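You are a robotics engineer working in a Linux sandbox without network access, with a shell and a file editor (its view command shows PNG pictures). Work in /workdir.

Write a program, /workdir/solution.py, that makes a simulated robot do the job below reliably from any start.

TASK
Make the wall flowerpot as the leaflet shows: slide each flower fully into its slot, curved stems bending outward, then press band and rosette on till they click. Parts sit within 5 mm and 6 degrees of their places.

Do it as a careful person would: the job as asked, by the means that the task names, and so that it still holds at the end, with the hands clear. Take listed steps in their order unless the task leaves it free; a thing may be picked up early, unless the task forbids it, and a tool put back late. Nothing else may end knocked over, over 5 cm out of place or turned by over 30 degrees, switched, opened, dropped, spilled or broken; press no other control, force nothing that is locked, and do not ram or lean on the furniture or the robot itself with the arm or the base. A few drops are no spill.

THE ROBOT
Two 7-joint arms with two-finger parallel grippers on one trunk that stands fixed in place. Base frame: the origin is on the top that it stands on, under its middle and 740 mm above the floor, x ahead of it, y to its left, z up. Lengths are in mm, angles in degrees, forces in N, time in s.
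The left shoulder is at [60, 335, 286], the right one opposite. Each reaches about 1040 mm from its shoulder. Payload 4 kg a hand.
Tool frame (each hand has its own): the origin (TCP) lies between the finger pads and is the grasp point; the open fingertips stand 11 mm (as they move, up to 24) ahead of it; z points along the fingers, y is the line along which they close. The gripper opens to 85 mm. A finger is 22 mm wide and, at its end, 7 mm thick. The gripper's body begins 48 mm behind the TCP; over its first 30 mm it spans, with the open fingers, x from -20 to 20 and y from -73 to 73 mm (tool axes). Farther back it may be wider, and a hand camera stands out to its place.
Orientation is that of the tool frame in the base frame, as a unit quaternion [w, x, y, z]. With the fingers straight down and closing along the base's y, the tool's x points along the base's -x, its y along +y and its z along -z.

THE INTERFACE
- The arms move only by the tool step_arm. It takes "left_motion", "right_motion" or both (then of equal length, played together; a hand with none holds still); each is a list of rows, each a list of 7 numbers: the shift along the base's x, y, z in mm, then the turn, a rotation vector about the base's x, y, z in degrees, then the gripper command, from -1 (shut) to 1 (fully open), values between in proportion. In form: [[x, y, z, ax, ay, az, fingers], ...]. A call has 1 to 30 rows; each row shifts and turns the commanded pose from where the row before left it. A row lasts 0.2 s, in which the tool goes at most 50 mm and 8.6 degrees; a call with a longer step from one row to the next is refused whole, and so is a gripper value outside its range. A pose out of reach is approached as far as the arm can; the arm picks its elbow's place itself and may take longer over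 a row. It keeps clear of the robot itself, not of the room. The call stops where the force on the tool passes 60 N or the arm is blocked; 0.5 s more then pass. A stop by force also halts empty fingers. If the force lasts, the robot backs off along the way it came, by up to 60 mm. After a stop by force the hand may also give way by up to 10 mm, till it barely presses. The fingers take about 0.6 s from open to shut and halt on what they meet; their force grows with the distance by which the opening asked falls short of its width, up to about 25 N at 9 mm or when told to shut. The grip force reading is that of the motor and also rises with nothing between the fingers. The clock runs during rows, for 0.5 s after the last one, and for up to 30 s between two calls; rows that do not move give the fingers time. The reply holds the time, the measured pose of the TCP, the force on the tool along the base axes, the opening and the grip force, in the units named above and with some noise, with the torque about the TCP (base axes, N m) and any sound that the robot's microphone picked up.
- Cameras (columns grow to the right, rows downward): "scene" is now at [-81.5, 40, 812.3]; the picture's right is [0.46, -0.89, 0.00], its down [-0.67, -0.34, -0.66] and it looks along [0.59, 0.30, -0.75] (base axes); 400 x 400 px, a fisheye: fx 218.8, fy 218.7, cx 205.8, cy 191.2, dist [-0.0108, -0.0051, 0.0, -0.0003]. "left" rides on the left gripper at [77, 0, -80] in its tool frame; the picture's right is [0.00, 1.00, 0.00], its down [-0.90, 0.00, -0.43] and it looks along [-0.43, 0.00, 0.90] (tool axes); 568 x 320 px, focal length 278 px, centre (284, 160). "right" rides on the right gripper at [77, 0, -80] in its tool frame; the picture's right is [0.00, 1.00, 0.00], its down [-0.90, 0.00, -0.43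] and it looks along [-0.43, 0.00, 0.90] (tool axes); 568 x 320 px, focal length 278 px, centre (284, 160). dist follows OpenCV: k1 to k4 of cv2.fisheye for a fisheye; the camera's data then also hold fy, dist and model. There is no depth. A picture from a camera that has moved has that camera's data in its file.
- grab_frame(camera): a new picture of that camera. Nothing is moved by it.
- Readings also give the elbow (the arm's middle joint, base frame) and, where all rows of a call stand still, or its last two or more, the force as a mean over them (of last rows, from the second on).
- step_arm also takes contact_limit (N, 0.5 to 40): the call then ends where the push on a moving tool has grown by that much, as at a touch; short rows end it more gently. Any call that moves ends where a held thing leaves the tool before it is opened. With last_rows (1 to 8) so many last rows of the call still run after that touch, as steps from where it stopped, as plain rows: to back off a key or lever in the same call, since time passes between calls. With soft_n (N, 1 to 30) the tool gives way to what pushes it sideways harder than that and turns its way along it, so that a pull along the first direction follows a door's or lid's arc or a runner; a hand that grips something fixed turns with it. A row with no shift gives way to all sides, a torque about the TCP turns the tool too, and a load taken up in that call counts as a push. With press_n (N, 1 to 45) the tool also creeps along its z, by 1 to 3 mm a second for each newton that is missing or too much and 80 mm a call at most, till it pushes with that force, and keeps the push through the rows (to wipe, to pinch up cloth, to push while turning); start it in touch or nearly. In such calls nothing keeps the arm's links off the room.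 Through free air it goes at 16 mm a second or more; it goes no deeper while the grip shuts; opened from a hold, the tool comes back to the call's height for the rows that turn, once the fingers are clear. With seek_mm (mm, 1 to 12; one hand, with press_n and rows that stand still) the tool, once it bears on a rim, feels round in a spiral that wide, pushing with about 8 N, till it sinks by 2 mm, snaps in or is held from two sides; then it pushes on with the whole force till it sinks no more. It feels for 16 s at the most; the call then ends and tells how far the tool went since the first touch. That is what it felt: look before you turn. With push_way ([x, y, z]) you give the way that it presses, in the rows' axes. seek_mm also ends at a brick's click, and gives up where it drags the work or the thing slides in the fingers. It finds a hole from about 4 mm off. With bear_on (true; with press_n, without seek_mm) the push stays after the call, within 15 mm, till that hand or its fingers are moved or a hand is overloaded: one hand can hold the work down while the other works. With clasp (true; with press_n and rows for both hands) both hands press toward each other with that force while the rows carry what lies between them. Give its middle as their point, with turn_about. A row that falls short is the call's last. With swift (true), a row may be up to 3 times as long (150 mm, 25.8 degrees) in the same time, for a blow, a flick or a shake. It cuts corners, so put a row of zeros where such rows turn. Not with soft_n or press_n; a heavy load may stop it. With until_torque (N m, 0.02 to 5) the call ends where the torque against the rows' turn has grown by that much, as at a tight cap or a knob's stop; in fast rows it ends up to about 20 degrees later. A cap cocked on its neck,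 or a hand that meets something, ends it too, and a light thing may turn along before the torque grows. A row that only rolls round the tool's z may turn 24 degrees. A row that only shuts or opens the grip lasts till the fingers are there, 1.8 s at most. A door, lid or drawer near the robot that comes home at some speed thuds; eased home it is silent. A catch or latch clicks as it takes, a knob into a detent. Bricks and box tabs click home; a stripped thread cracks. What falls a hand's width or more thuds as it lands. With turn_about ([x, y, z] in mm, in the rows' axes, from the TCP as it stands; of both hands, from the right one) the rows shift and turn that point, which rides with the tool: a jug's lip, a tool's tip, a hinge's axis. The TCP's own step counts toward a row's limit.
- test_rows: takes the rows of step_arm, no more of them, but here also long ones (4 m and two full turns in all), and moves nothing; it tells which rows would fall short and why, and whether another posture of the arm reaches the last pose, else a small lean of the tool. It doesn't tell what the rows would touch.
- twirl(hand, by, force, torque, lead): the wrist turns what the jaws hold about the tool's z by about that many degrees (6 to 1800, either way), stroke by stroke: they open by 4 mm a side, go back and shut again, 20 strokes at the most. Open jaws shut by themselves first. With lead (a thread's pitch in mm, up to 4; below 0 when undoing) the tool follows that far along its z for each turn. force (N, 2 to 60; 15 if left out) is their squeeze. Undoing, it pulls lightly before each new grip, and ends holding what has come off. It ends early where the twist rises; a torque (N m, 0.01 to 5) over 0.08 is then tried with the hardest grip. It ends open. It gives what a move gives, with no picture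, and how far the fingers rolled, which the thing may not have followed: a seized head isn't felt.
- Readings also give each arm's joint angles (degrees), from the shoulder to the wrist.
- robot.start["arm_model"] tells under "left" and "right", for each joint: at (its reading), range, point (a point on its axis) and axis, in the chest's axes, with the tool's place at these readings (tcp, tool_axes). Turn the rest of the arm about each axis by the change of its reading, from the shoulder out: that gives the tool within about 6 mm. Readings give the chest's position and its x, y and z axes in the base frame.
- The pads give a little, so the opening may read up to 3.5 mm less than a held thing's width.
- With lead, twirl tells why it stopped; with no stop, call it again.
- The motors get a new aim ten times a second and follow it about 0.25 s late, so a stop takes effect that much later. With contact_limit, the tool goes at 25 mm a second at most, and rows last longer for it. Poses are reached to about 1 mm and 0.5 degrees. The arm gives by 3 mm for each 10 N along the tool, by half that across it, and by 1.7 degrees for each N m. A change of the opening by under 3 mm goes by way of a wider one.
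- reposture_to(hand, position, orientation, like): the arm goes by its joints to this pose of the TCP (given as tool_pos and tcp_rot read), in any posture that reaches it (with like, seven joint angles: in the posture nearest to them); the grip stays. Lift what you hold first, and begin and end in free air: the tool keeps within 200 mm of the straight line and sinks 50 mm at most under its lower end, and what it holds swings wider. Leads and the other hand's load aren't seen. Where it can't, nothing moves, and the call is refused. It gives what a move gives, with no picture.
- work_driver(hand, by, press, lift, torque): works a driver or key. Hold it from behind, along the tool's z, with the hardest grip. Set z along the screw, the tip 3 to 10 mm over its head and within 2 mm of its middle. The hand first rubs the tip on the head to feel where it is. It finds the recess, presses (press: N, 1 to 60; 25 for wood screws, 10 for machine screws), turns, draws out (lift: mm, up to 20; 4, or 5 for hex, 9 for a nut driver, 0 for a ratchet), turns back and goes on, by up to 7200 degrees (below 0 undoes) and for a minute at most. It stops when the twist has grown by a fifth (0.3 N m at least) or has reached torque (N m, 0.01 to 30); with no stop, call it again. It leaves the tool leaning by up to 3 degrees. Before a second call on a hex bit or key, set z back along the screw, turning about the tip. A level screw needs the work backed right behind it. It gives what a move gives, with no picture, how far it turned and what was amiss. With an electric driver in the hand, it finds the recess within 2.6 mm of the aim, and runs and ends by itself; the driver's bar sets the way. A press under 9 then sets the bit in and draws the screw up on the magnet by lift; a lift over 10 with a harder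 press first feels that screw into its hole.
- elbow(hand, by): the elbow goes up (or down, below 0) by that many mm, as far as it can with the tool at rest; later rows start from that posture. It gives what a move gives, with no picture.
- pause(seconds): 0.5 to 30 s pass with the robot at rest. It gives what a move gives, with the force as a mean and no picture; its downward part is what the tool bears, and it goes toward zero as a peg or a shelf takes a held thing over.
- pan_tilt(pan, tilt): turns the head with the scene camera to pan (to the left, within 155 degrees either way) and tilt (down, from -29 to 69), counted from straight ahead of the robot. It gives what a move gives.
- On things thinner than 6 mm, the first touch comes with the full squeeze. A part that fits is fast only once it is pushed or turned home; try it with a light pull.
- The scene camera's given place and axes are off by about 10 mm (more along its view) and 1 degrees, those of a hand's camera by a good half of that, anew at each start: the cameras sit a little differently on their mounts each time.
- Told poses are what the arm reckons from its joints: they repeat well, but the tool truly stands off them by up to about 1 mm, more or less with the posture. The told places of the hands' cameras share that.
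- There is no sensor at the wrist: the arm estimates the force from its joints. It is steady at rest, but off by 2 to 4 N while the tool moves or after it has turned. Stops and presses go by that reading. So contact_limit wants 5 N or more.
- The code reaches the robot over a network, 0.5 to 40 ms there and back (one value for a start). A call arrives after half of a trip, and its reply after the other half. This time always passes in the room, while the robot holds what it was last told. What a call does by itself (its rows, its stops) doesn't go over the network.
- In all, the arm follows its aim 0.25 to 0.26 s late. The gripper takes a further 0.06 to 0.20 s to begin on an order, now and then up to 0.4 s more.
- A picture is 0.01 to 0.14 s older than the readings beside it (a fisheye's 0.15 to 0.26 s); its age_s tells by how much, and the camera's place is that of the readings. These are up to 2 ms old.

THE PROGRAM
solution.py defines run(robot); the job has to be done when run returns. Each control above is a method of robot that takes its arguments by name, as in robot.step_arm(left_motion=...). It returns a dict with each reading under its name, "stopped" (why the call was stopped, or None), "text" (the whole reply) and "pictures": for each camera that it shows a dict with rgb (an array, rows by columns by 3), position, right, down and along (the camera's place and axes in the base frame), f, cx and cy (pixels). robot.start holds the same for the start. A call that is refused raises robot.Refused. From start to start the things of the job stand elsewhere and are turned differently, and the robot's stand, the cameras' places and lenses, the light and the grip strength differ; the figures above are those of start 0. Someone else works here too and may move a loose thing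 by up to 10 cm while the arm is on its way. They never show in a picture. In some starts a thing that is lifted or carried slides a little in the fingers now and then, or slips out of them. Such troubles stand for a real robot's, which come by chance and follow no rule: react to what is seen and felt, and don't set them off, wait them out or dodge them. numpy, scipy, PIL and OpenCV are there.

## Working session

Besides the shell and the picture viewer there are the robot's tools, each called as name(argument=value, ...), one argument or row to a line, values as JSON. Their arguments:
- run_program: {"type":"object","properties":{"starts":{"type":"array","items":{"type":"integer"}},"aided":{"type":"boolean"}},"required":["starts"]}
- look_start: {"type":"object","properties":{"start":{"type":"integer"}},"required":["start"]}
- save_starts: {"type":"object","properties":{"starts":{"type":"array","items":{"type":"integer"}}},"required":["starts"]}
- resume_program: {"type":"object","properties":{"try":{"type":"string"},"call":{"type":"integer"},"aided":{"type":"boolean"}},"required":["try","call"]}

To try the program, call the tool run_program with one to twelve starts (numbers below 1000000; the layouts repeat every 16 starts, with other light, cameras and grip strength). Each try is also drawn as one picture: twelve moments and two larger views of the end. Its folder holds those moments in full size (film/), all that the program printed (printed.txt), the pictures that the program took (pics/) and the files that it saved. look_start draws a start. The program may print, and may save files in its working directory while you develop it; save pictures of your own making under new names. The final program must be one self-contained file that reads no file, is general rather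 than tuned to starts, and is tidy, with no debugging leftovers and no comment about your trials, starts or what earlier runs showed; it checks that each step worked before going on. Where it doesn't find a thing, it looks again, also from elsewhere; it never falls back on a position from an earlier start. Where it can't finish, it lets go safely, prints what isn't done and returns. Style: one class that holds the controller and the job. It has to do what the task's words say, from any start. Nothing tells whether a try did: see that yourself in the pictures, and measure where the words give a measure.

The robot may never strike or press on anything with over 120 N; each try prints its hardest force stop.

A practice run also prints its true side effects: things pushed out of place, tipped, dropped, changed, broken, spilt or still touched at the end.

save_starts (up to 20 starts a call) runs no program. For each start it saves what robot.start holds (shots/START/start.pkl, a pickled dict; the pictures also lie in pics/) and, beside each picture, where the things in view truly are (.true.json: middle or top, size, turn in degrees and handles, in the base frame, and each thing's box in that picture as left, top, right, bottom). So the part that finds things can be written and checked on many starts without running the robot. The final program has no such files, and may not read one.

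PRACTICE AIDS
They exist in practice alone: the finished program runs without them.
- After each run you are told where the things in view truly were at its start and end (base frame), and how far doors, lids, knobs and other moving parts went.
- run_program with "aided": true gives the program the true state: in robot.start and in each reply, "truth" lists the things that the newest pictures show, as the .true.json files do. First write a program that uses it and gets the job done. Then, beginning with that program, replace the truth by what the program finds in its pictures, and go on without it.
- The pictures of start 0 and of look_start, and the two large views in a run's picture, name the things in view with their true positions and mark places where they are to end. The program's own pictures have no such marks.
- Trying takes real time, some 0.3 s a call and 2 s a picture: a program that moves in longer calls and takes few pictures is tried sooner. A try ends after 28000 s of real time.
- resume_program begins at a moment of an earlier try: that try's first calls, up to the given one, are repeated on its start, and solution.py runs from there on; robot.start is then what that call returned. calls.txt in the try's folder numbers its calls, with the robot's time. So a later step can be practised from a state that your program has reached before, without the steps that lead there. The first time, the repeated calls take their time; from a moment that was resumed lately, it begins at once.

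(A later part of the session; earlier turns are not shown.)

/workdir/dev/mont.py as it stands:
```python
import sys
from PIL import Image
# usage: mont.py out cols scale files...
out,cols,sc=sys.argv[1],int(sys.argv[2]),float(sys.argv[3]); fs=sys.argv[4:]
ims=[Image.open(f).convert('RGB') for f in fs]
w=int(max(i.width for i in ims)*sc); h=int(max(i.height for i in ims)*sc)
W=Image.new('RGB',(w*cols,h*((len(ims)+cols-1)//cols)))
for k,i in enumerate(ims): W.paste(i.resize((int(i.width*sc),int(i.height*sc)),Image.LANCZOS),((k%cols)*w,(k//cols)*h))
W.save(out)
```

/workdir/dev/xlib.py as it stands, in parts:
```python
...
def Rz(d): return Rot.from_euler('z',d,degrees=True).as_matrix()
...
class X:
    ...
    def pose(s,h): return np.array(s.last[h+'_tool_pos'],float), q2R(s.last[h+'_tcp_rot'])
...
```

```bash
cd /workdir/runs/005*; cut -c1-260 printed.txt | sed 's/ q \[[^]]*\]//; s/ op .* J/ J/; s/ T \[[^]]*\]//'
```

```text
  err [ 55.3 262.8  13.2] [  0.12  -0.6  115.22] nom j7 -166 right t 4.3 p [405.3, -157.2, 343.2] F [3.2, 1.7, 2.1] J [-14.6, 59.9, -120.8, 87.4, 57.3, 117.2, 175.7] stop None []
[0, 0, 0] left t 5.0 p [379.7, 258.8, 331.5] F [1.8, -0.5, 0.7] J [-2.1, 3.1, -15.2, 98.9, 0.8, 78.0, 166.7] stop None []
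[0, 0, 0] left t 5.8 p [379.7, 258.8, 331.5] F [1.6, -0.8, 0.9] J [-2.1, 3.1, -15.2, 98.9, 0.8, 78.0, 166.7] stop None []
[1, 0, 0] left t 6.5 p [380.5, 259.1, 331.5] F [0.9, -0.2, -0.1] J [-2.1, 3.3, -15.2, 98.8, 0.8, 78.0, 166.8] stop None []
[1, 0, 0] left t 7.2 p [381.6, 259.3, 331.5] F [0.7, -0.8, -0.3] J [-2.2, 3.4, -15.2, 98.6, 0.8, 78.0, 166.8] stop None []
[-1, 0, 0] left t 7.9 p [380.6, 259.0, 331.5] F [0.1, 0.1, 0.0] J [-2.1, 3.3, -15.2, 98.8, 0.8, 77.9, 166.8] stop None []
[-1, 0, 0] left t 8.6 p [379.4, 258.7, 331.5] F [1.0, 0.9, 1.1] J [-2.1, 3.1, -15.2, 98.9, 0.8, 77.9, 166.7] stop None []
[0, 0.5, 0] left t 9.3 p [379.5, 258.8, 331.5] F [0.9, 0.8, 1.3] J [-2.1, 3.2, -15.2, 98.9, 0.8, 77.9, 166.7] stop None []
[0, 0.5, 0] left t 10.1 p [379.4, 260.0, 331.5] F [0.9, 0.0, 1.2] J [-2.3, 3.1, -15.1, 99.0, 0.7, 77.9, 166.9] stop None []
[0, -0.5, 0] left t 10.8 p [379.3, 259.9, 331.6] F [1.0, -0.2, 1.2] J [-2.2, 3.1, -15.1, 99.0, 0.8, 77.9, 166.9] stop None []
[0, -0.5, 0] left t 11.5 p [379.7, 258.7, 331.3] F [0.4, 1.2, 0.9] J [-2.1, 3.2, -15.2, 98.9, 0.8, 77.9, 166.7] stop None []
[0, 0, -0.5] left t 12.2 p [379.7, 258.8, 331.3] F [0.2, 1.0, 1.0] J [-2.1, 3.2, -15.2, 98.9, 0.8, 77.9, 166.7] stop None []
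[0, 0, -0.5] left t 12.9 p [379.9, 259.0, 330.5] F [1.0, 0.5, 0.8] J [-2.1, 3.2, -15.2, 99.1, 0.8, 77.7, 166.7] stop None []
[0, 0, 0.5] left t 13.6 p [379.3, 258.9, 331.4] F [1.5, -0.2, 1.6] J [-2.1, 3.2, -15.2, 98.9, 0.8, 77.9, 166.7] stop None []
[0, 0, 0.5] left t 14.3 p [379.4, 258.9, 331.5] F [1.4, -0.3, 1.5] J [-2.1, 3.1, -15.2, 98.9, 0.8, 77.9, 166.7] stop None []
[0, 0, 0] left t 15.1 p [379.4, 258.9, 331.4] F [1.0, -0.4, 1.6] J [-2.1, 3.2, -15.2, 98.9, 0.8, 77.9, 166.7] stop None []
[30, 0, 0] left t 15.8 p [409.1, 259.2, 331.4] F [-0.5, -1.6, -0.5] J [-1.9, 7.3, -15.0, 94.5, 1.8, 78.6, 166.7] stop None []
[0, 0, 0] left t 16.5 p [409.3, 259.0, 331.5] F [-0.3, -0.9, -0.5] J [-1.9, 7.2, -15.0, 94.6, 1.8, 78.4, 166.6] stop None []
[-30, 0, 0] left t 17.2 p [379.4, 258.7, 331.7] F [-0.3, -2.2, 0.9] J [-2.2, 3.0, -15.3, 99.0, 0.8, 77.8, 166.7] stop None []
[0, 0, 0] left t 17.9 p [379.6, 258.5, 331.5] F [-0.3, -2.3, 0.6] J [-2.2, 3.2, -15.3, 98.9, 0.8, 77.9, 166.7] stop None []
  err [-0.6  0.  -0.2] [ 0.02 -0.18  0.11] nom j7 160 left t 19.6 p [389.4, 164.0, 136.5] F [-0.1, -0.4, 0.4] J [8.3, 38.3, -18.1, 93.8, 1.0, 72.1, 154.4] stop None []
  err [0.5 0.5 0.3] [ 0.11  0.11 -0.23] nom j7 149 left t 20.9 p [348.3, 164.5, 126.8] F [1.1, -0.5, 0.8] J [17.3, 20.2, -15.5, 122.1, 8.5, 38.8, 141.5] stop None []
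  err [-0.2 -0.5  0.5] [-0.11 -0.02  0.29] nom j7 148 left t 22.7 p [367.3, 210.7, 133.5] F [0.3, -0.2, 0.7] J [-16.4, 28.9, -19.2, 116.6, -21.8, 51.0, 160.9] stop None []
  err [ 0.8  0.1 -0.6] [ 0.3   0.06 -0.04] nom j7 98 left t 24.3 p [382.5, 148.8, 167.5] F [0.1, -1.7, 1.2] J [30.8, 29.2, 11.7, 98.8, -13.1, 70.0, 107.9] stop None []
  err [-0.5  0.6 -0.9] [-0.42 -0.18  0.29] nom j7 91 left t 26.2 p [346.5, 207.8, 115.8] F [-1.7, -1.5, 1.3] J [3.3, 20.7, 7.1, 133.9, -49.6, 37.9, 136.3] stop None []
  err [0.  0.1 0.5] [ 0.    0.   -0.16] nom j7 53 left t 28.1 p [347.0, 121.9, 217.2] F [0.0, -2.1, 1.4] J [67.7, 13.8, 39.3, 111.4, -10.3, 58.2, 66.3] stop None []
  err [-0.2 -0.8 -0.1] [0.14 0.26 0.15] nom j7 18 left t 29.9 p [330.1, 179.9, 105.4] F [-1.0, -2.2, 3.0] J [56.1, 17.9, 37.8, 137.9, -39.7, 23.8, 60.4] stop None []
  err [10.  -4.   5.9] [  3.2    5.59 -13.89] nom j7 -57 left t 36.3 p [313.5, 160.0, 92.6] F [-0.5, 0.1, -0.5] J [24.5, 20.4, -26.3, 144.8, 85.9, 21.5, -116.4] stop None []
  err [-0.7 -0.5 -0.1] [-0.23 -0.34  0.23] nom j7 -32 left t 37.9 p [332.5, 163.5, 99.3] F [-1.9, -1.8, 4.8] J [-5.0, 30.6, -48.9, 126.0, 37.8, 38.8, -70.9] stop None []
  err [0.7 0.1 0.4] [ 0.11 -0.3  -0.01] nom j7 -25 left t 38.8 p [353.4, 164.1, 100.9] F [-0.8, -1.5, 3.6] J [-10.1, 42.5, -52.1, 110.2, 28.3, 57.3, -55.8] stop None []
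  err [ 0.4 -0.3  0.6] [-0.14 -0.07  0.09] nom j7 -56 left t 40.4 p [305.1, 163.7, 217.3] F [-0.6, -0.4, 2.4] J [-9.0, -7.1, -56.5, 134.7, 22.6, 34.2, -65.4] stop None []
  err [ 0.1  0.4 -0.5] [-0.07  0.66 -0.02] nom j7 -88 left t 42.4 p [334.2, 151.5, 124.3] F [-1.6, -0.4, 3.2] J [7.2, 26.3, -45.6, 123.7, 40.4, 46.2, -125.6] stop None []
  err [-1.  -0.1 -0.4] [ 0.08 -0.4  -0.09] nom j7 -140 left t 44.2 p [346.0, 120.7, 116.3] F [-0.2, -1.6, 1.0] J [31.8, 37.7, -27.2, 103.9, 32.3, 68.2, -166.4] stop None []
  err [ 1.2 -0.1  0.2] [ 0.    0.16 -0.16] nom j7 -118 left t 45.5 p [348.2, 184.6, 171.8] F [-0.1, -0.7, 3.6] J [-4.3, 16.8, -37.8, 119.2, 13.6, 48.4, -131.2] stop None []
skip aster stem 175.0 -25
left t 46.3 p [347.5, 184.4, 212.0] F [0.2, -2.8, 1.5] J [-6.5, 12.2, -38.9, 115.1, 9.3, 55.7, -126.8] stop None []
  err [-0.2  0.3  0. ] [-0.05  0.5   0.13] nom j7 -118 left t 47.8 p [319.6, 307.0, 80.2] F [-1.0, -1.8, 3.4] J [14.3, 29.8, -22.2, 133.4, 48.8, 44.6, -163.3] stop None []
0 aster stem [322. 332.  11.]
left t 48.5 p [319.8, 307.2, 120.2] F [-1.0, -2.3, -0.1] J [10.1, 23.2, -26.8, 131.3, 42.1, 50.7, -155.0] stop None []
  err [ 0.2  0.4 -0.1] [0.22 0.03 0.29] nom j7 -77 left t 50.0 p [323.3, 345.0, 83.5] F [0.8, -3.0, 2.4] J [-38.5, 25.3, -37.8, 135.7, 23.9, 26.4, -103.6] stop None []
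1 aster stem [322. 332.  11.]
left t 50.7 p [323.4, 344.5, 123.3] F [0.0, -1.4, 2.8] J [-47.2, 19.8, -47.2, 132.6, 16.8, 35.4, -97.6] stop None []
  err [ 0.4  0.1 -1.2] [ 0.22 -0.26 -0.26] nom j7 124 left t 55.8 p [324.6, 357.4, 79.0] F [-1.0, -0.4, 0.2] J [-77.3, 74.7, -90.7, 128.5, 58.6, 64.2, 50.8] stop None []
2 aster stem [322. 332.  11.]
skip aster stem 189.0 -25
skip aster stem 279.0 -25
left t 56.6 p [324.5, 357.8, 119.6] F [0.0, -0.9, 0.9] J [-78.6, 70.6, -96.2, 126.5, 51.6, 67.1, 52.2] stop None []
  err [-0.1 -0.5  0.5] [ 0.13 -0.08  0.1 ] nom j7 -37 left t 62.1 p [198.9, 558.0, 84.1] F [-1.3, -0.8, 3.3] J [-95.2, 28.5, -43.2, 132.4, 29.6, 33.2, -69.9] stop None []
3 aster stem [201. 546.  11.]
left t 62.9 p [199.3, 557.3, 124.2] F [-2.0, -3.7, 2.1] J [-101.5, 22.8, -50.0, 129.6, 21.6, 40.7, -62.8] stop None []
  err [-0.6  0.8  0.6] [0.24 0.19 0.02] nom j7 153 left t 68.1 p [196.4, 571.9, 80.8] F [-1.3, 0.3, 1.6] J [-117.1, 77.0, -89.9, 115.3, 53.5, 82.2, 86.2] stop None []
4 aster stem [201. 546.  11.]
  err [0.2 0.9 0.6] [ 0.02 -0.37 -0.01] nom j7 -93 left t 73.9 p [221.9, -11.5, 170.8] F [0.0, -2.6, -0.3] J [49.3, 29.0, -49.1, 115.3, 52.7, 65.0, -136.1] stop None []
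5 aster stem [246.  -9.  11.]
left t 74.6 p [221.9, -12.5, 211.3] F [-1.1, -2.0, -0.5] J [46.8, 24.6, -51.3, 111.7, 47.6, 68.7, -129.1] stop None []
  err [ 0.1 -0.1 -0.3] [-0.2   0.26  0.12] nom j7 -165 left t 77.6 p [249.6, -34.2, 79.9] F [-0.7, -1.9, 3.6] J [61.5, 47.1, -9.2, 86.3, 12.3, 72.0, -173.7] stop None []
6 aster stem [246.  -9.  11.]
left t 78.5 p [249.3, -33.7, 120.5] F [-1.6, -3.8, 1.8] J [65.7, 42.8, -1.9, 85.0, 7.3, 76.3, -168.7] stop None []
  err [ 0.3 -0.4 -0.4] [ 0.3  -0.13 -0.2 ] nom j7 -157 left t 79.9 p [244.5, 3.1, 83.2] F [0.8, -1.5, 3.6] J [54.2, 27.1, -6.3, 122.1, 2.9, 26.5, -160.1] stop None []
7 aster stem [246.  -9.  11.]
left t 80.6 p [244.8, 3.3, 123.1] F [-0.9, -1.0, 1.8] J [55.5, 21.7, -4.4, 119.8, 0.0, 33.9, -157.5] stop None []
  err [ 0.1  0.1 -0.3] [-0.21 -0.39  0.06] nom j7 33 left t 85.8 p [242.6, 16.2, 79.9] F [-1.4, -0.4, 0.5] J [49.3, 25.0, 1.4, 142.7, 57.4, -16.8, -25.0] stop None []
8 aster stem [246.  -9.  11.]
  err [-0.4  0.5 -0.3] [-0.27  0.04  0.12] nom j7 -78 left t 88.5 p [276.0, -101.1, 169.9] F [-0.7, -0.5, 0.3] J [75.9, 28.4, -3.8, 102.5, 35.5, 49.3, -102.0] stop None []
9 tulip stem [ 301. -102.   11.]
left t 89.3 p [276.6, -101.6, 209.7] F [-0.1, -1.3, 1.0] J [74.8, 25.0, -5.1, 99.4, 33.1, 54.8, -97.6] stop None []
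  err [0.3 0.1 0.2] [ 0.07 -0.08  0.24] nom j7 -157 left t 92.2 p [300.9, -127.3, 80.4] F [-0.1, -1.5, 1.3] J [72.1, 58.1, 10.1, 60.1, 2.2, 84.9, -154.9] stop None []
10 tulip stem [ 301. -102.   11.]
left t 92.9 p [300.8, -127.6, 120.0] F [0.5, -3.4, 0.0] J [72.2, 55.3, 10.4, 58.4, 2.4, 89.2, -154.0] stop None []
  err [  4.4 -27.4  28.8] [23.64 -0.17 -0.08] nom j7 -148 left t 93.9 p [305.6, -116.8, 112.4] F [-1.3, -3.9, 1.2] J [70.3, 50.0, 9.5, 68.9, 1.2, 78.1, -152.5] stop None []
11 tulip stem [ 301. -102.   11.]
left t 94.6 p [305.4, -116.7, 151.8] F [-0.9, -0.2, 1.8] J [70.5, 47.4, 9.9, 66.5, 1.3, 83.1, -151.9] stop None []
  err [  3.9 -40.   72. ] [  -0.7   -10.1  -179.71] nom j7 42 left t 95.4 p [305.3, -116.6, 152.2] F [-0.1, -1.1, 2.2] J [70.5, 47.4, 9.9, 66.3, 1.3, 83.3, -151.9] stop None []
12 tulip stem [ 301. -102.   11.]
skip tulip stem 175.0 -25
skip tulip stem 265.0 -25
left t 96.1 p [305.3, -116.5, 152.0] F [-0.3, -1.3, 1.6] J [70.5, 47.4, 9.9, 66.4, 1.3, 83.3, -151.9] stop None []
  err [  26.2 -574.1   68.5] [23.71 -0.92  3.86] nom j7 -51 left t 96.8 p [305.3, -116.5, 152.1] F [-0.5, -1.0, 1.7] J [70.5, 47.4, 9.9, 66.4, 1.3, 83.3, -151.9] stop None []
13 tulip stem [278. 445.  11.]
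left t 97.6 p [305.3, -116.5, 152.1] F [-0.2, -1.2, 1.7] J [70.5, 47.4, 9.9, 66.4, 1.3, 83.3, -151.9] stop None []
  err [  25.1 -586.8   71.9] [  -1.01   -9.6  -175.74] nom j7 144 left t 98.3 p [305.3, -116.5, 152.1] F [-0.3, -1.4, 1.9] J [70.5, 47.4, 9.9, 66.4, 1.3, 83.3, -151.9] stop None []
14 tulip stem [278. 445.  11.]
skip scalloped rim band 252.0 -25
skip scalloped rim band 342.0 -25
left t 99.1 p [305.3, -116.5, 152.1] F [-0.4, -1.4, 1.2] J [70.5, 47.4, 9.9, 66.4, 1.3, 83.3, -151.9] stop None []
  err [ 0.  -0.2 -2.1] [ 0.28 -0.27  0.05] nom j7 126 left t 107.7 p [289.5, -287.0, 50.6] F [0.4, -1.4, 1.2] J [54.2, 67.9, -48.6, 56.2, 52.2, 71.8, 101.4] stop None []
15 scalloped rim band [ 287. -286.    6.]
left t 108.4 p [290.2, -286.9, 90.7] F [0.7, -2.3, 0.2] J [54.0, 65.5, -50.9, 54.2, 51.6, 76.2, 102.6] stop None []
  err [-0.5 -0.2  0.1] [ 0.    0.08 -0.04] nom j7 -64 left t 113.6 p [262.1, -278.3, 45.3] F [-1.3, -0.8, 1.0] J [80.8, 53.7, -2.3, 78.0, 36.7, 42.9, -90.2] stop None []
16 scalloped rim band [ 287. -286.    6.]
skip foam rosette 53.0 -25
skip foam rosette 143.0 -25
skip foam rosette 143.0 5
left t 114.3 p [261.7, -278.0, 84.6] F [-1.0, -2.9, 0.4] J [80.1, 50.3, -3.7, 76.9, 35.2, 47.1, -87.1] stop None []
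  err [ 0.5 -0.3  5.7] [ 0.02 -0.39 -0.07] nom j7 170 left t 120.1 p [216.1, 134.2, 42.9] F [2.3, -1.4, 11.5] J [4.8, 65.2, -69.9, 118.4, 49.7, 69.4, 112.8] stop None []
17 foam rosette [195. 150.   8.]
```

```bash
cd /workdir/runs/005_start2; python3 /workdir/dev/mont.py /tmp/a.png 3 1.0 c??.png s00.png
```

```text
(no output)
```

View /tmp/a.png

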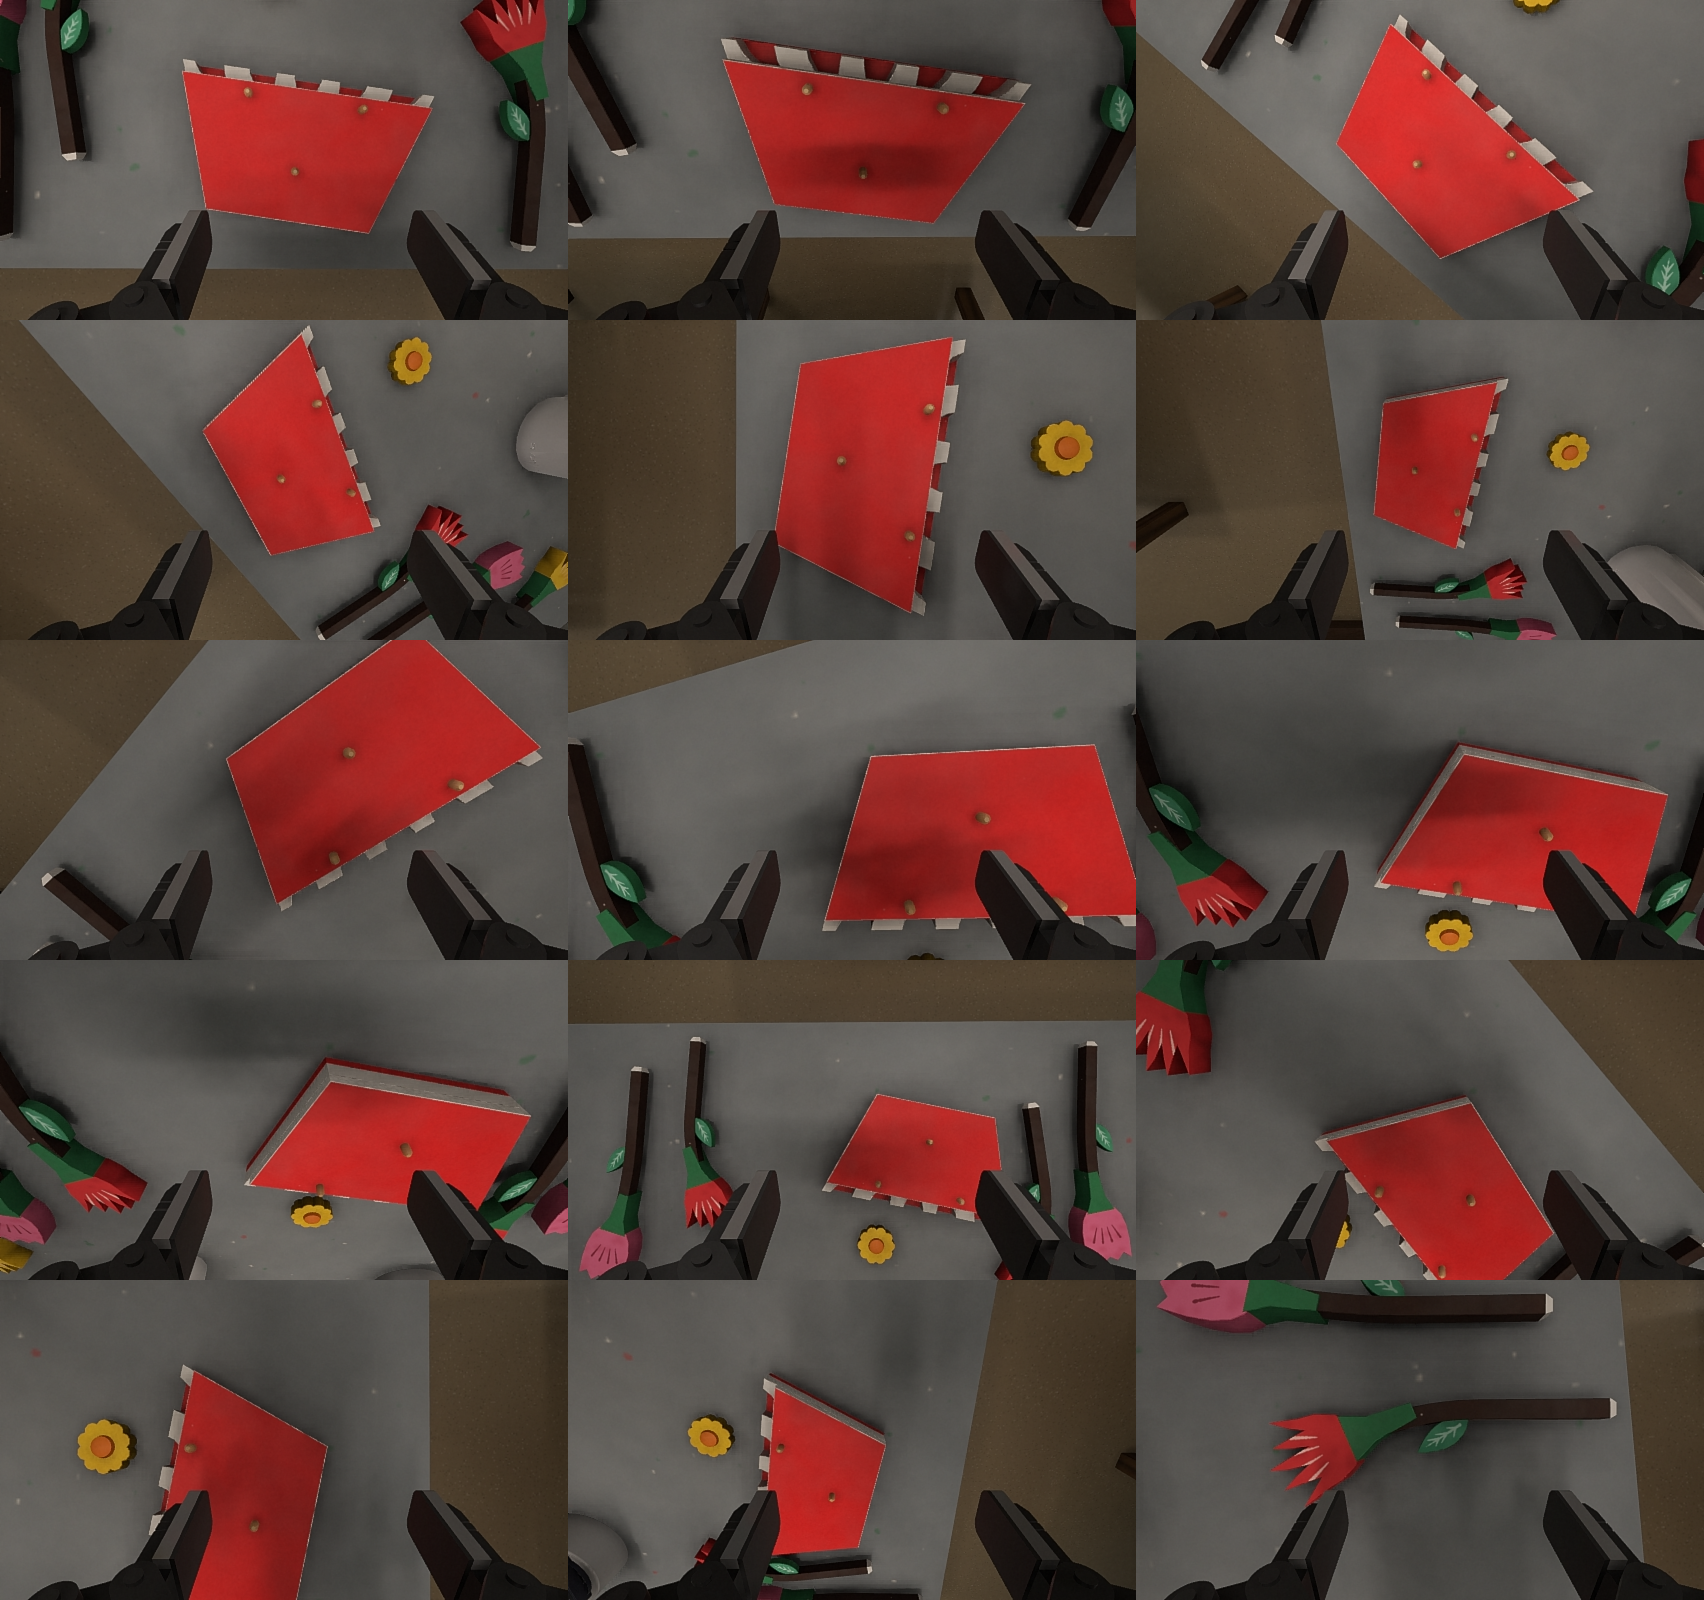

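```bash
cd /workdir && cat > dev/ba.py <<'EOF'
import sys; sys.path.insert(0,'/workdir/dev')
from xlib import *
from scipy.optimize import least_squares
from scipy.ndimage import map_coordinates
def load(f): return pickle.load(open(f,'rb'))['pic']
def camera(pic,cal):
    C=np.array([pic['right'],pic['down'],pic['along']]).T
    C=Rot.from_matrix(C).as_matrix()
    return np.array(pic['position'])+C@cal[:3], C@Rot.from_rotvec(cal[3:6],degrees=True).as_matrix(), pic['f']*(1+cal[6]/100), pic['cx']+cal[7],pic['cy']+cal[8],cal[9]
def proj(cam,P):
    q=(P-cam[0])@cam[1]; x=q[:,:2]/q[:,2:]; x=x*(1+cam[5]*(x**2).sum(1,keepdims=True))
    return x*cam[2]+[cam[3]-.5,cam[4]-.5]
def back(cam,uv,z):
    x=(np.atleast_2d(uv)-[cam[3]-.5,cam[4]-.5])/cam[2]; x0=x
    for _ in range(5): x=x0/(1+cam[5]*(x**2).sum(1,keepdims=True))
    d=np.c_[x,np.ones(len(x))]@cam[1].T
    return cam[0]+d*((z-cam[0][2])/d[:,2:])
def rect(pic,cal,pose,z,xr,yr,s=4):
    X,Y=np.meshgrid(np.arange(xr[0],xr[1],1/s),np.arange(yr[1],yr[0],-1/s))
    P=np.c_[X.ravel(),Y.ravel(),np.full(X.size,z)]@Rz(pose[2]).T+[pose[0],pose[1],0]
    uv=proj(camera(pic,cal),P).astype(np.float32)
    return cv2.remap(pic['rgb'],uv[:,0].reshape(X.shape),uv[:,1].reshape(X.shape),cv2.INTER_CUBIC)
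if __name__=='__main__':
    pics=[load(f'/workdir/runs/005_start2/c{k:02d}.pkl') for k in range(14)]
    def corners(g): return np.array([[-g[0],g[2],g[4]],[-g[1],g[3],g[4]],[g[1],g[3],g[4]],[g[0],g[2],g[4]]])
    def world(v): return corners([v[13],v[14],v[15]-57.5,-57.5,v[16]])@Rz(v[12]).T+[v[10],v[11],0]
    v=np.array([0]*10+[347,164,81,98,65,103,26.])
    for it,rad in enumerate((16,10,5,3,3)):
        obs=[]
        for k,p in enumerate(pics):
            im=p['rgb'].astype(float); red=np.clip((im[...,0]-im[...,1:].max(2)),0,None)
            uv=proj(camera(p,v),world(v))
            for e in range(4):
                a,b=uv[e],uv[(e+1)%4]; t=(b-a)/np.linalg.norm(b-a); n=np.array([t[1],-t[0]])
                if n@(a-uv.mean(0))<0: n=-n
                for u in np.linspace(.05,.95,30):
                    c=a+(b-a)*u; ss=np.arange(-rad-3,rad+3,.25); L=c+ss[:,None]*n
                    if L.min()<1 or L[:,0].max()>566 or L[:,1].max()>318: continue
                    pr=map_coordinates(red,L[:,::-1].T,order=1); hi=np.median(pr[:8])
                    if hi<80: continue
                    i=np.argmax(pr<hi/2)
                    if i<4 or i>len(ss)-10: continue
                    if map_coordinates(im[...,1],L[i+8:i+9,::-1].T,order=1)[0]<45 or pr[i+8]>25: continue
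                    obs.append((k,e,*(c+n*(ss[i-1]+.25*(pr[i-1]-hi/2)/(pr[i-1]-pr[i])))))
        obs=np.array(obs)
        def res(v,free):
            r=np.zeros(len(obs)); W=world(v)
            for k,p in enumerate(pics):
                cam=camera(p,v)
                for e in range(4):
                    m=(obs[:,0]==k)&(obs[:,1]==e)
                    if not m.any(): continue
                    q=back(cam,obs[m,2:],v[16]); t=W[(e+1)%4]-W[e]; t/=np.linalg.norm(t)
                    r[m]=(q-W[e])@[t[1],-t[0],0]
            return np.r_[r,v[6:10]*free,(v[16]-26)*.01]
        s=least_squares(res,v,args=(np.array([30,30,30,3000]) if it<4 else np.array([.1,1,1,1]),),loss='soft_l1',f_scale=.3); v=s.x
        print(len(obs),np.round(v,2),np.median(np.abs(s.fun)))
        if it==3: np.save('/workdir/dev/v2.npy',v)
    for k in range(14): print(k,[np.round(np.median(s.fun[:len(obs)][(obs[:,0]==k)&(obs[:,1]==e)]),2) for e in range(4)])
EOF
python3 dev/ba.py 2>&1 | grep -v -i warn | sed 's/np.float64//g'
```

```text
  return _methods._mean(a, axis=axis, dtype=dtype,
  ret = ret.dtype.type(ret / rcount)
615 [-7.9900e+00  1.5400e+00 -3.4900e+00  1.3000e-01 -8.7000e-01 -1.0800e+00
  0.0000e+00  0.0000e+00  0.0000e+00 -0.0000e+00  3.4800e+02  1.6269e+02
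  8.2730e+01  9.7500e+01  6.3790e+01  1.0278e+02  2.9420e+01] 0.1335404626959696
653 [-8.4300e+00  1.3100e+00 -3.2400e+00  9.0000e-02 -8.0000e-01 -8.2000e-01
  0.0000e+00  0.0000e+00  0.0000e+00 -0.0000e+00  3.4796e+02  1.6270e+02
  8.2480e+01  9.7440e+01  6.3740e+01  1.0274e+02  2.9410e+01] 0.13955554951865737
637 [-8.1400e+00  1.5800e+00 -3.7700e+00  1.5000e-01 -8.6000e-01 -9.2000e-01
  0.0000e+00  0.0000e+00  0.0000e+00 -0.0000e+00  3.4812e+02  1.6266e+02
  8.2580e+01  9.7660e+01  6.3930e+01  1.0291e+02  2.9350e+01] 0.11637801965589395
632 [-8.2600e+00  1.6300e+00 -3.4900e+00  1.6000e-01 -8.3000e-01 -9.3000e-01
 -0.0000e+00  0.0000e+00  0.0000e+00 -0.0000e+00  3.4807e+02  1.6268e+02
  8.2600e+01  9.7550e+01  6.3860e+01  1.0276e+02  2.9310e+01] 0.11655240095511649
633 [-8.4200e+00  1.8200e+00 -2.6200e+00  1.6000e-01 -6.6000e-01 -9.5000e-01
 -7.7000e-01  8.4000e-01  9.0000e-02 -1.0000e-02  3.4841e+02  1.6267e+02
  8.2630e+01  9.8170e+01  6.4130e+01  1.0324e+02  2.9450e+01] 0.10893561150619002
0 [(0.04), (0.07), (0.03), (-0.08)]
1 [(-0.18), (0.22), (-0.04), (-0.05)]
2 [(0.02), (-0.1), (0.07), (0.01)]
3 [(0.41), (-0.17), (-0.43), (0.1)]
4 [(-0.09), (0.11), (0.13), (-0.21)]
5 [(-0.08), (-0.16), (0.13), (0.14)]
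6 [(nan), (nan), (nan), (nan)]
7 [(nan), (nan), (nan), (-1.87)]
8 [(nan), (nan), (nan), (nan)]
9 [(nan), (nan), (nan), (nan)]
10 [(nan), (nan), (nan), (nan)]
11 [(-0.42), (nan), (nan), (nan)]
12 [(-0.65), (nan), (nan), (nan)]
13 [(nan), (nan), (nan), (nan)]
```

```bash
cd /workdir/runs/005_start2; python3 -c "
import pickle,glob
for f in sorted(glob.glob('c*.pkl'))+sorted(glob.glob('s*.pkl')):
    d=pickle.load(open(f,'rb'))
    print(f,d['state']['clock'],d['state']['left_tool_pos'],[(t['name'][:8],t['centre'],t['yaw']) for t in d['truth'] if 'pot' in t['name'] or 'ros' in t['name']])
"
```

```text
c00.pkl 19.6 [389.4, 164.0, 136.5] [('slotted ', [347.0, 164.0, 19.0], 81.0), ('foam ros', [195.0, 150.0, 8.0], -37.0)]
c01.pkl 20.9 [348.3, 164.5, 126.8] [('slotted ', [347.0, 164.0, 19.0], 81.0), ('foam ros', [195.0, 150.0, 8.0], -37.0)]
c02.pkl 22.7 [367.3, 210.7, 133.5] [('slotted ', [347.0, 164.0, 19.0], 81.0), ('foam ros', [195.0, 150.0, 8.0], -37.0)]
c03.pkl 24.3 [382.5, 148.8, 167.5] [('slotted ', [347.0, 164.0, 19.0], 81.0), ('foam ros', [195.0, 150.0, 8.0], -37.0)]
c04.pkl 26.2 [346.5, 207.8, 115.8] [('slotted ', [347.0, 164.0, 19.0], 81.0), ('foam ros', [195.0, 150.0, 8.0], -37.0)]
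c05.pkl 28.1 [347.0, 121.9, 217.2] [('slotted ', [347.0, 164.0, 19.0], 81.0), ('foam ros', [195.0, 150.0, 8.0], -37.0)]
c06.pkl 29.9 [330.1, 179.9, 105.4] [('slotted ', [319.0, 128.0, 19.0], 79.0), ('foam ros', [195.0, 150.0, 8.0], -37.0)]
c07.pkl 36.3 [313.5, 160.0, 92.6] [('slotted ', [296.0, 99.0, 19.0], 78.0), ('foam ros', [195.0, 150.0, 8.0], -37.0)]
c08.pkl 37.9 [332.5, 163.5, 99.3] [('slotted ', [296.0, 99.0, 19.0], 78.0), ('foam ros', [195.0, 150.0, 8.0], -37.0)]
c09.pkl 38.8 [353.4, 164.1, 100.9] [('slotted ', [296.0, 99.0, 19.0], 78.0), ('foam ros', [195.0, 150.0, 8.0], -37.0)]
c10.pkl 40.4 [305.1, 163.7, 217.3] [('slotted ', [296.0, 99.0, 19.0], 78.0), ('foam ros', [195.0, 150.0, 8.0], -37.0)]
c11.pkl 42.4 [334.2, 151.5, 124.3] [('slotted ', [296.0, 99.0, 19.0], 78.0), ('foam ros', [195.0, 150.0, 8.0], -37.0)]
c12.pkl 44.2 [346.0, 120.7, 116.3] [('slotted ', [296.0, 99.0, 19.0], 78.0), ('foam ros', [195.0, 150.0, 8.0], -37.0)]
c13.pkl 45.5 [348.2, 184.6, 171.8] [('slotted ', [296.0, 99.0, 19.0], 78.0), ('foam ros', [195.0, 150.0, 8.0], -37.0)]
s00.pkl 47.8 [319.6, 307.0, 80.2] [('slotted ', [296.0, 99.0, 19.0], 78.0), ('foam ros', [195.0, 150.0, 8.0], -37.0)]
s01.pkl 50.0 [323.3, 345.0, 83.5] [('slotted ', [296.0, 99.0, 19.0], 78.0), ('foam ros', [195.0, 150.0, 8.0], -37.0)]
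s02.pkl 55.8 [324.6, 357.4, 79.0] [('slotted ', [296.0, 99.0, 19.0], 78.0), ('foam ros', [195.0, 150.0, 8.0], -37.0)]
s03.pkl 62.1 [198.9, 558.0, 84.1] [('slotted ', [296.0, 99.0, 19.0], 78.0), ('foam ros', [195.0, 150.0, 8.0], -37.0)]
s04.pkl 68.1 [196.4, 571.9, 80.8] [('slotted ', [296.0, 99.0, 19.0], 78.0), ('foam ros', [195.0, 150.0, 8.0], -37.0)]
s05.pkl 73.9 [221.9, -11.5, 170.8] [('slotted ', [296.0, 99.0, 19.0], 78.0), ('foam ros', [195.0, 150.0, 8.0], -37.0)]
s06.pkl 77.6 [249.6, -34.2, 79.9] [('slotted ', [296.0, 99.0, 19.0], 78.0), ('foam ros', [195.0, 150.0, 8.0], -37.0)]
s07.pkl 79.9 [244.5, 3.1, 83.2] [('slotted ', [296.0, 99.0, 19.0], 78.0), ('foam ros', [195.0, 150.0, 8.0], -37.0)]
s08.pkl 85.8 [242.6, 16.2, 79.9] [('slotted ', [296.0, 99.0, 19.0], 78.0), ('foam ros', [195.0, 150.0, 8.0], -37.0)]
s09.pkl 88.5 [276.0, -101.1, 169.9] [('slotted ', [296.0, 99.0, 19.0], 78.0), ('foam ros', [195.0, 150.0, 8.0], -37.0)]
s10.pkl 92.2 [300.9, -127.3, 80.4] [('slotted ', [296.0, 99.0, 19.0], 78.0), ('foam ros', [195.0, 150.0, 8.0], -37.0)]
s11.pkl 93.9 [305.6, -116.8, 112.4] [('slotted ', [296.0, 99.0, 19.0], 78.0), ('foam ros', [195.0, 150.0, 8.0], -37.0)]
s12.pkl 95.4 [305.3, -116.6, 152.2] [('slotted ', [296.0, 99.0, 19.0], 78.0), ('foam ros', [195.0, 150.0, 8.0], -37.0)]
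s13.pkl 96.8 [305.3, -116.5, 152.1] [('slotted ', [296.0, 99.0, 19.0], 78.0), ('foam ros', [195.0, 150.0, 8.0], -37.0)]
s14.pkl 98.3 [305.3, -116.5, 152.1] [('slotted ', [296.0, 99.0, 19.0], 78.0), ('foam ros', [195.0, 150.0, 8.0], -37.0)]
s15.pkl 107.7 [289.5, -287.0, 50.6] [('slotted ', [296.0, 99.0, 19.0], 78.0), ('foam ros', [195.0, 150.0, 8.0], -37.0)]
s16.pkl 113.6 [262.1, -278.3, 45.3] [('slotted ', [296.0, 99.0, 19.0], 78.0), ('foam ros', [195.0, 150.0, 8.0], -37.0)]
s17.pkl 120.1 [216.1, 134.2, 42.9] [('slotted ', [282.0, 147.0, 19.0], 51.0), ('foam ros', [189.0, 157.0, 8.0], -30.0)]
```

```bash
cd /workdir && python3 - <<'EOF'
import re
s=open('dev/ba.py').read()
s=s.replace("def world(v): return corners([v[13],v[14],v[15]-57.5,-57.5,v[16]])@Rz(v[12]).T+[v[10],v[11],0]",
"def world(v,k):\n        q=v[10:13] if k<6 else v[17:20]\n        return corners([v[13],v[14],v[15]-57.5,-57.5,v[16]])@Rz(q[2]).T+[q[0],q[1],0]")
s=s.replace("98,65,103,26.])","98,65,103,26.,296,99,78])").replace("[0]*10+","[-6,1,-3,0,-.5,-.5,0,0,0,0]+")
s=s.replace("            im=p['rgb']","            if k==6: continue\n            im=p['rgb']").replace("camera(p,v),world(v))","camera(p,v),world(v,k))").replace("; W=world(v)\n","\n").replace("cam=camera(p,v)\n","cam=camera(p,v); W=world(v,k)\n")
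s=s.replace("if __name__","np.set_printoptions(suppress=True,linewidth=200)\nif __name__")
open('dev/ba.py','w').write(s)
EOF
python3 dev/ba.py 2>&1 | grep -v -i warn | sed 's/np.float64//g'
```

```text
  return _methods._mean(a, axis=axis, dtype=dtype,
  ret = ret.dtype.type(ret / rcount)
1210 [ -8.93   1.93  -4.78   0.24  -0.76  -0.15   0.     0.    -0.    -0.   348.35 162.48  81.82  98.05  63.92 103.3   29.76 297.78  96.82  78.83] 0.18150548540849656
1226 [ -9.04   1.96  -4.93   0.25  -0.74  -0.17   0.     0.     0.    -0.   348.39 162.47  81.84  98.15  63.99 103.38  29.74 297.82  96.72  78.87] 0.17703751093052858
1217 [ -8.97   2.06  -4.99   0.28  -0.76  -0.18   0.     0.    -0.    -0.   348.43 162.46  81.84  98.14  64.02 103.34  29.74 297.8   96.72  78.86] 0.1686564489132991
1205 [ -9.     2.01  -4.89   0.27  -0.75  -0.16  -0.     0.    -0.    -0.   348.39 162.48  81.84  98.07  63.99 103.23  29.76 297.8   96.76  78.84] 0.16174925033081938
1202 [ -8.56   2.51  -4.39   0.53  -0.17  -0.56  -1.19   3.54  -1.     0.   349.05 162.5   82.25  99.1   64.62 104.22  29.92 298.23  95.56  79.24] 0.14397306019442613
0 [(0.01), (0.04), (0.01), (-0.06)]
1 [(-0.36), (0.03), (0.07), (0.09)]
2 [(-0.05), (-0.06), (0.18), (0.01)]
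3 [(0.48), (-0.08), (-0.72), (-0.1)]
4 [(-0.19), (0.14), (0.24), (-0.2)]
5 [(0.04), (-0.02), (-0.19), (-0.1)]
6 [(nan), (nan), (nan), (nan)]
7 [(0.15), (0.19), (0.28), (-0.37)]
8 [(0.23), (0.06), (-0.09), (0.08)]
9 [(-0.25), (-0.1), (-0.16), (0.27)]
10 [(-0.05), (-0.07), (0.35), (0.02)]
11 [(-0.33), (-0.43), (0.03), (0.4)]
12 [(nan), (-0.13), (-0.08), (-0.4)]
13 [(0.95), (0.42), (0.16), (-0.56)]
```

```bash
cd /workdir && python3 - <<'EOF'
import sys; sys.path.insert(0,'dev')
from ba import *
import json
for s in (0,1,2,3): print([ (c,json.load(open(f'shots/{s}/pics/000_{c}.json'))['f']) for c in ('left','right')])
v=np.load('dev/v2.npy')
out=[]
def grid(im,xr,yr,s,step=10):
    im=im.copy()
    for x in range(int(np.ceil(xr[0]/step))*step,int(xr[1]),step):
        X=int(round((x-xr[0])*s)); im[:8,X]=(0,255,255); im[::6,X]=(0,255,255); cv2.putText(im,str(x),(X-10,20),0,.35,(255,255,0))
    for y in range(int(np.ceil(yr[0]/step))*step,int(yr[1]),step):
        Y=int(round((yr[1]-y)*s))
        if Y<im.shape[0]: im[Y,::6]=(0,255,255); cv2.putText(im,str(y),(0,Y),0,.35,(255,255,0))
    return im
for f,z in (('004_start2/top1',24),('004_start2/top2',24),('005_start2/c04',24),('004_start2/mouth0',24),('004_start2/mouth0',5)):
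    p=load(f'runs/{f}.pkl'); print(f,(camera(p,v)[0]-[v[10],v[11],0])@Rz(v[12]))
    out.append(grid(rect(p,v,v[10:13],z,(-110,110),(28,72),8),(-110,110),(28,72),8))
cv2.imwrite('/tmp/a.png',np.vstack(out)[...,::-1])
open('dev/ba.py','a').write('')
EOF
```

```text
[('left', 278.1), ('right', 278.1)]
[('left', 278.1), ('right', 278.1)]
[('left', 278.1), ('right', 278.1)]
[('left', 278.1), ('right', 278.1)]
004_start2/top1 [ 29.42631292   8.49131801 209.05487441]
004_start2/top2 [-47.95797744  -1.37199727 208.96041239]
005_start2/c04 [ 12.47012224  -6.06695261 226.22281314]
004_start2/mouth0 [-13.96986333 148.82300261 164.62746848]
004_start2/mouth0 [-13.96986333 148.82300261 164.62746848]
```

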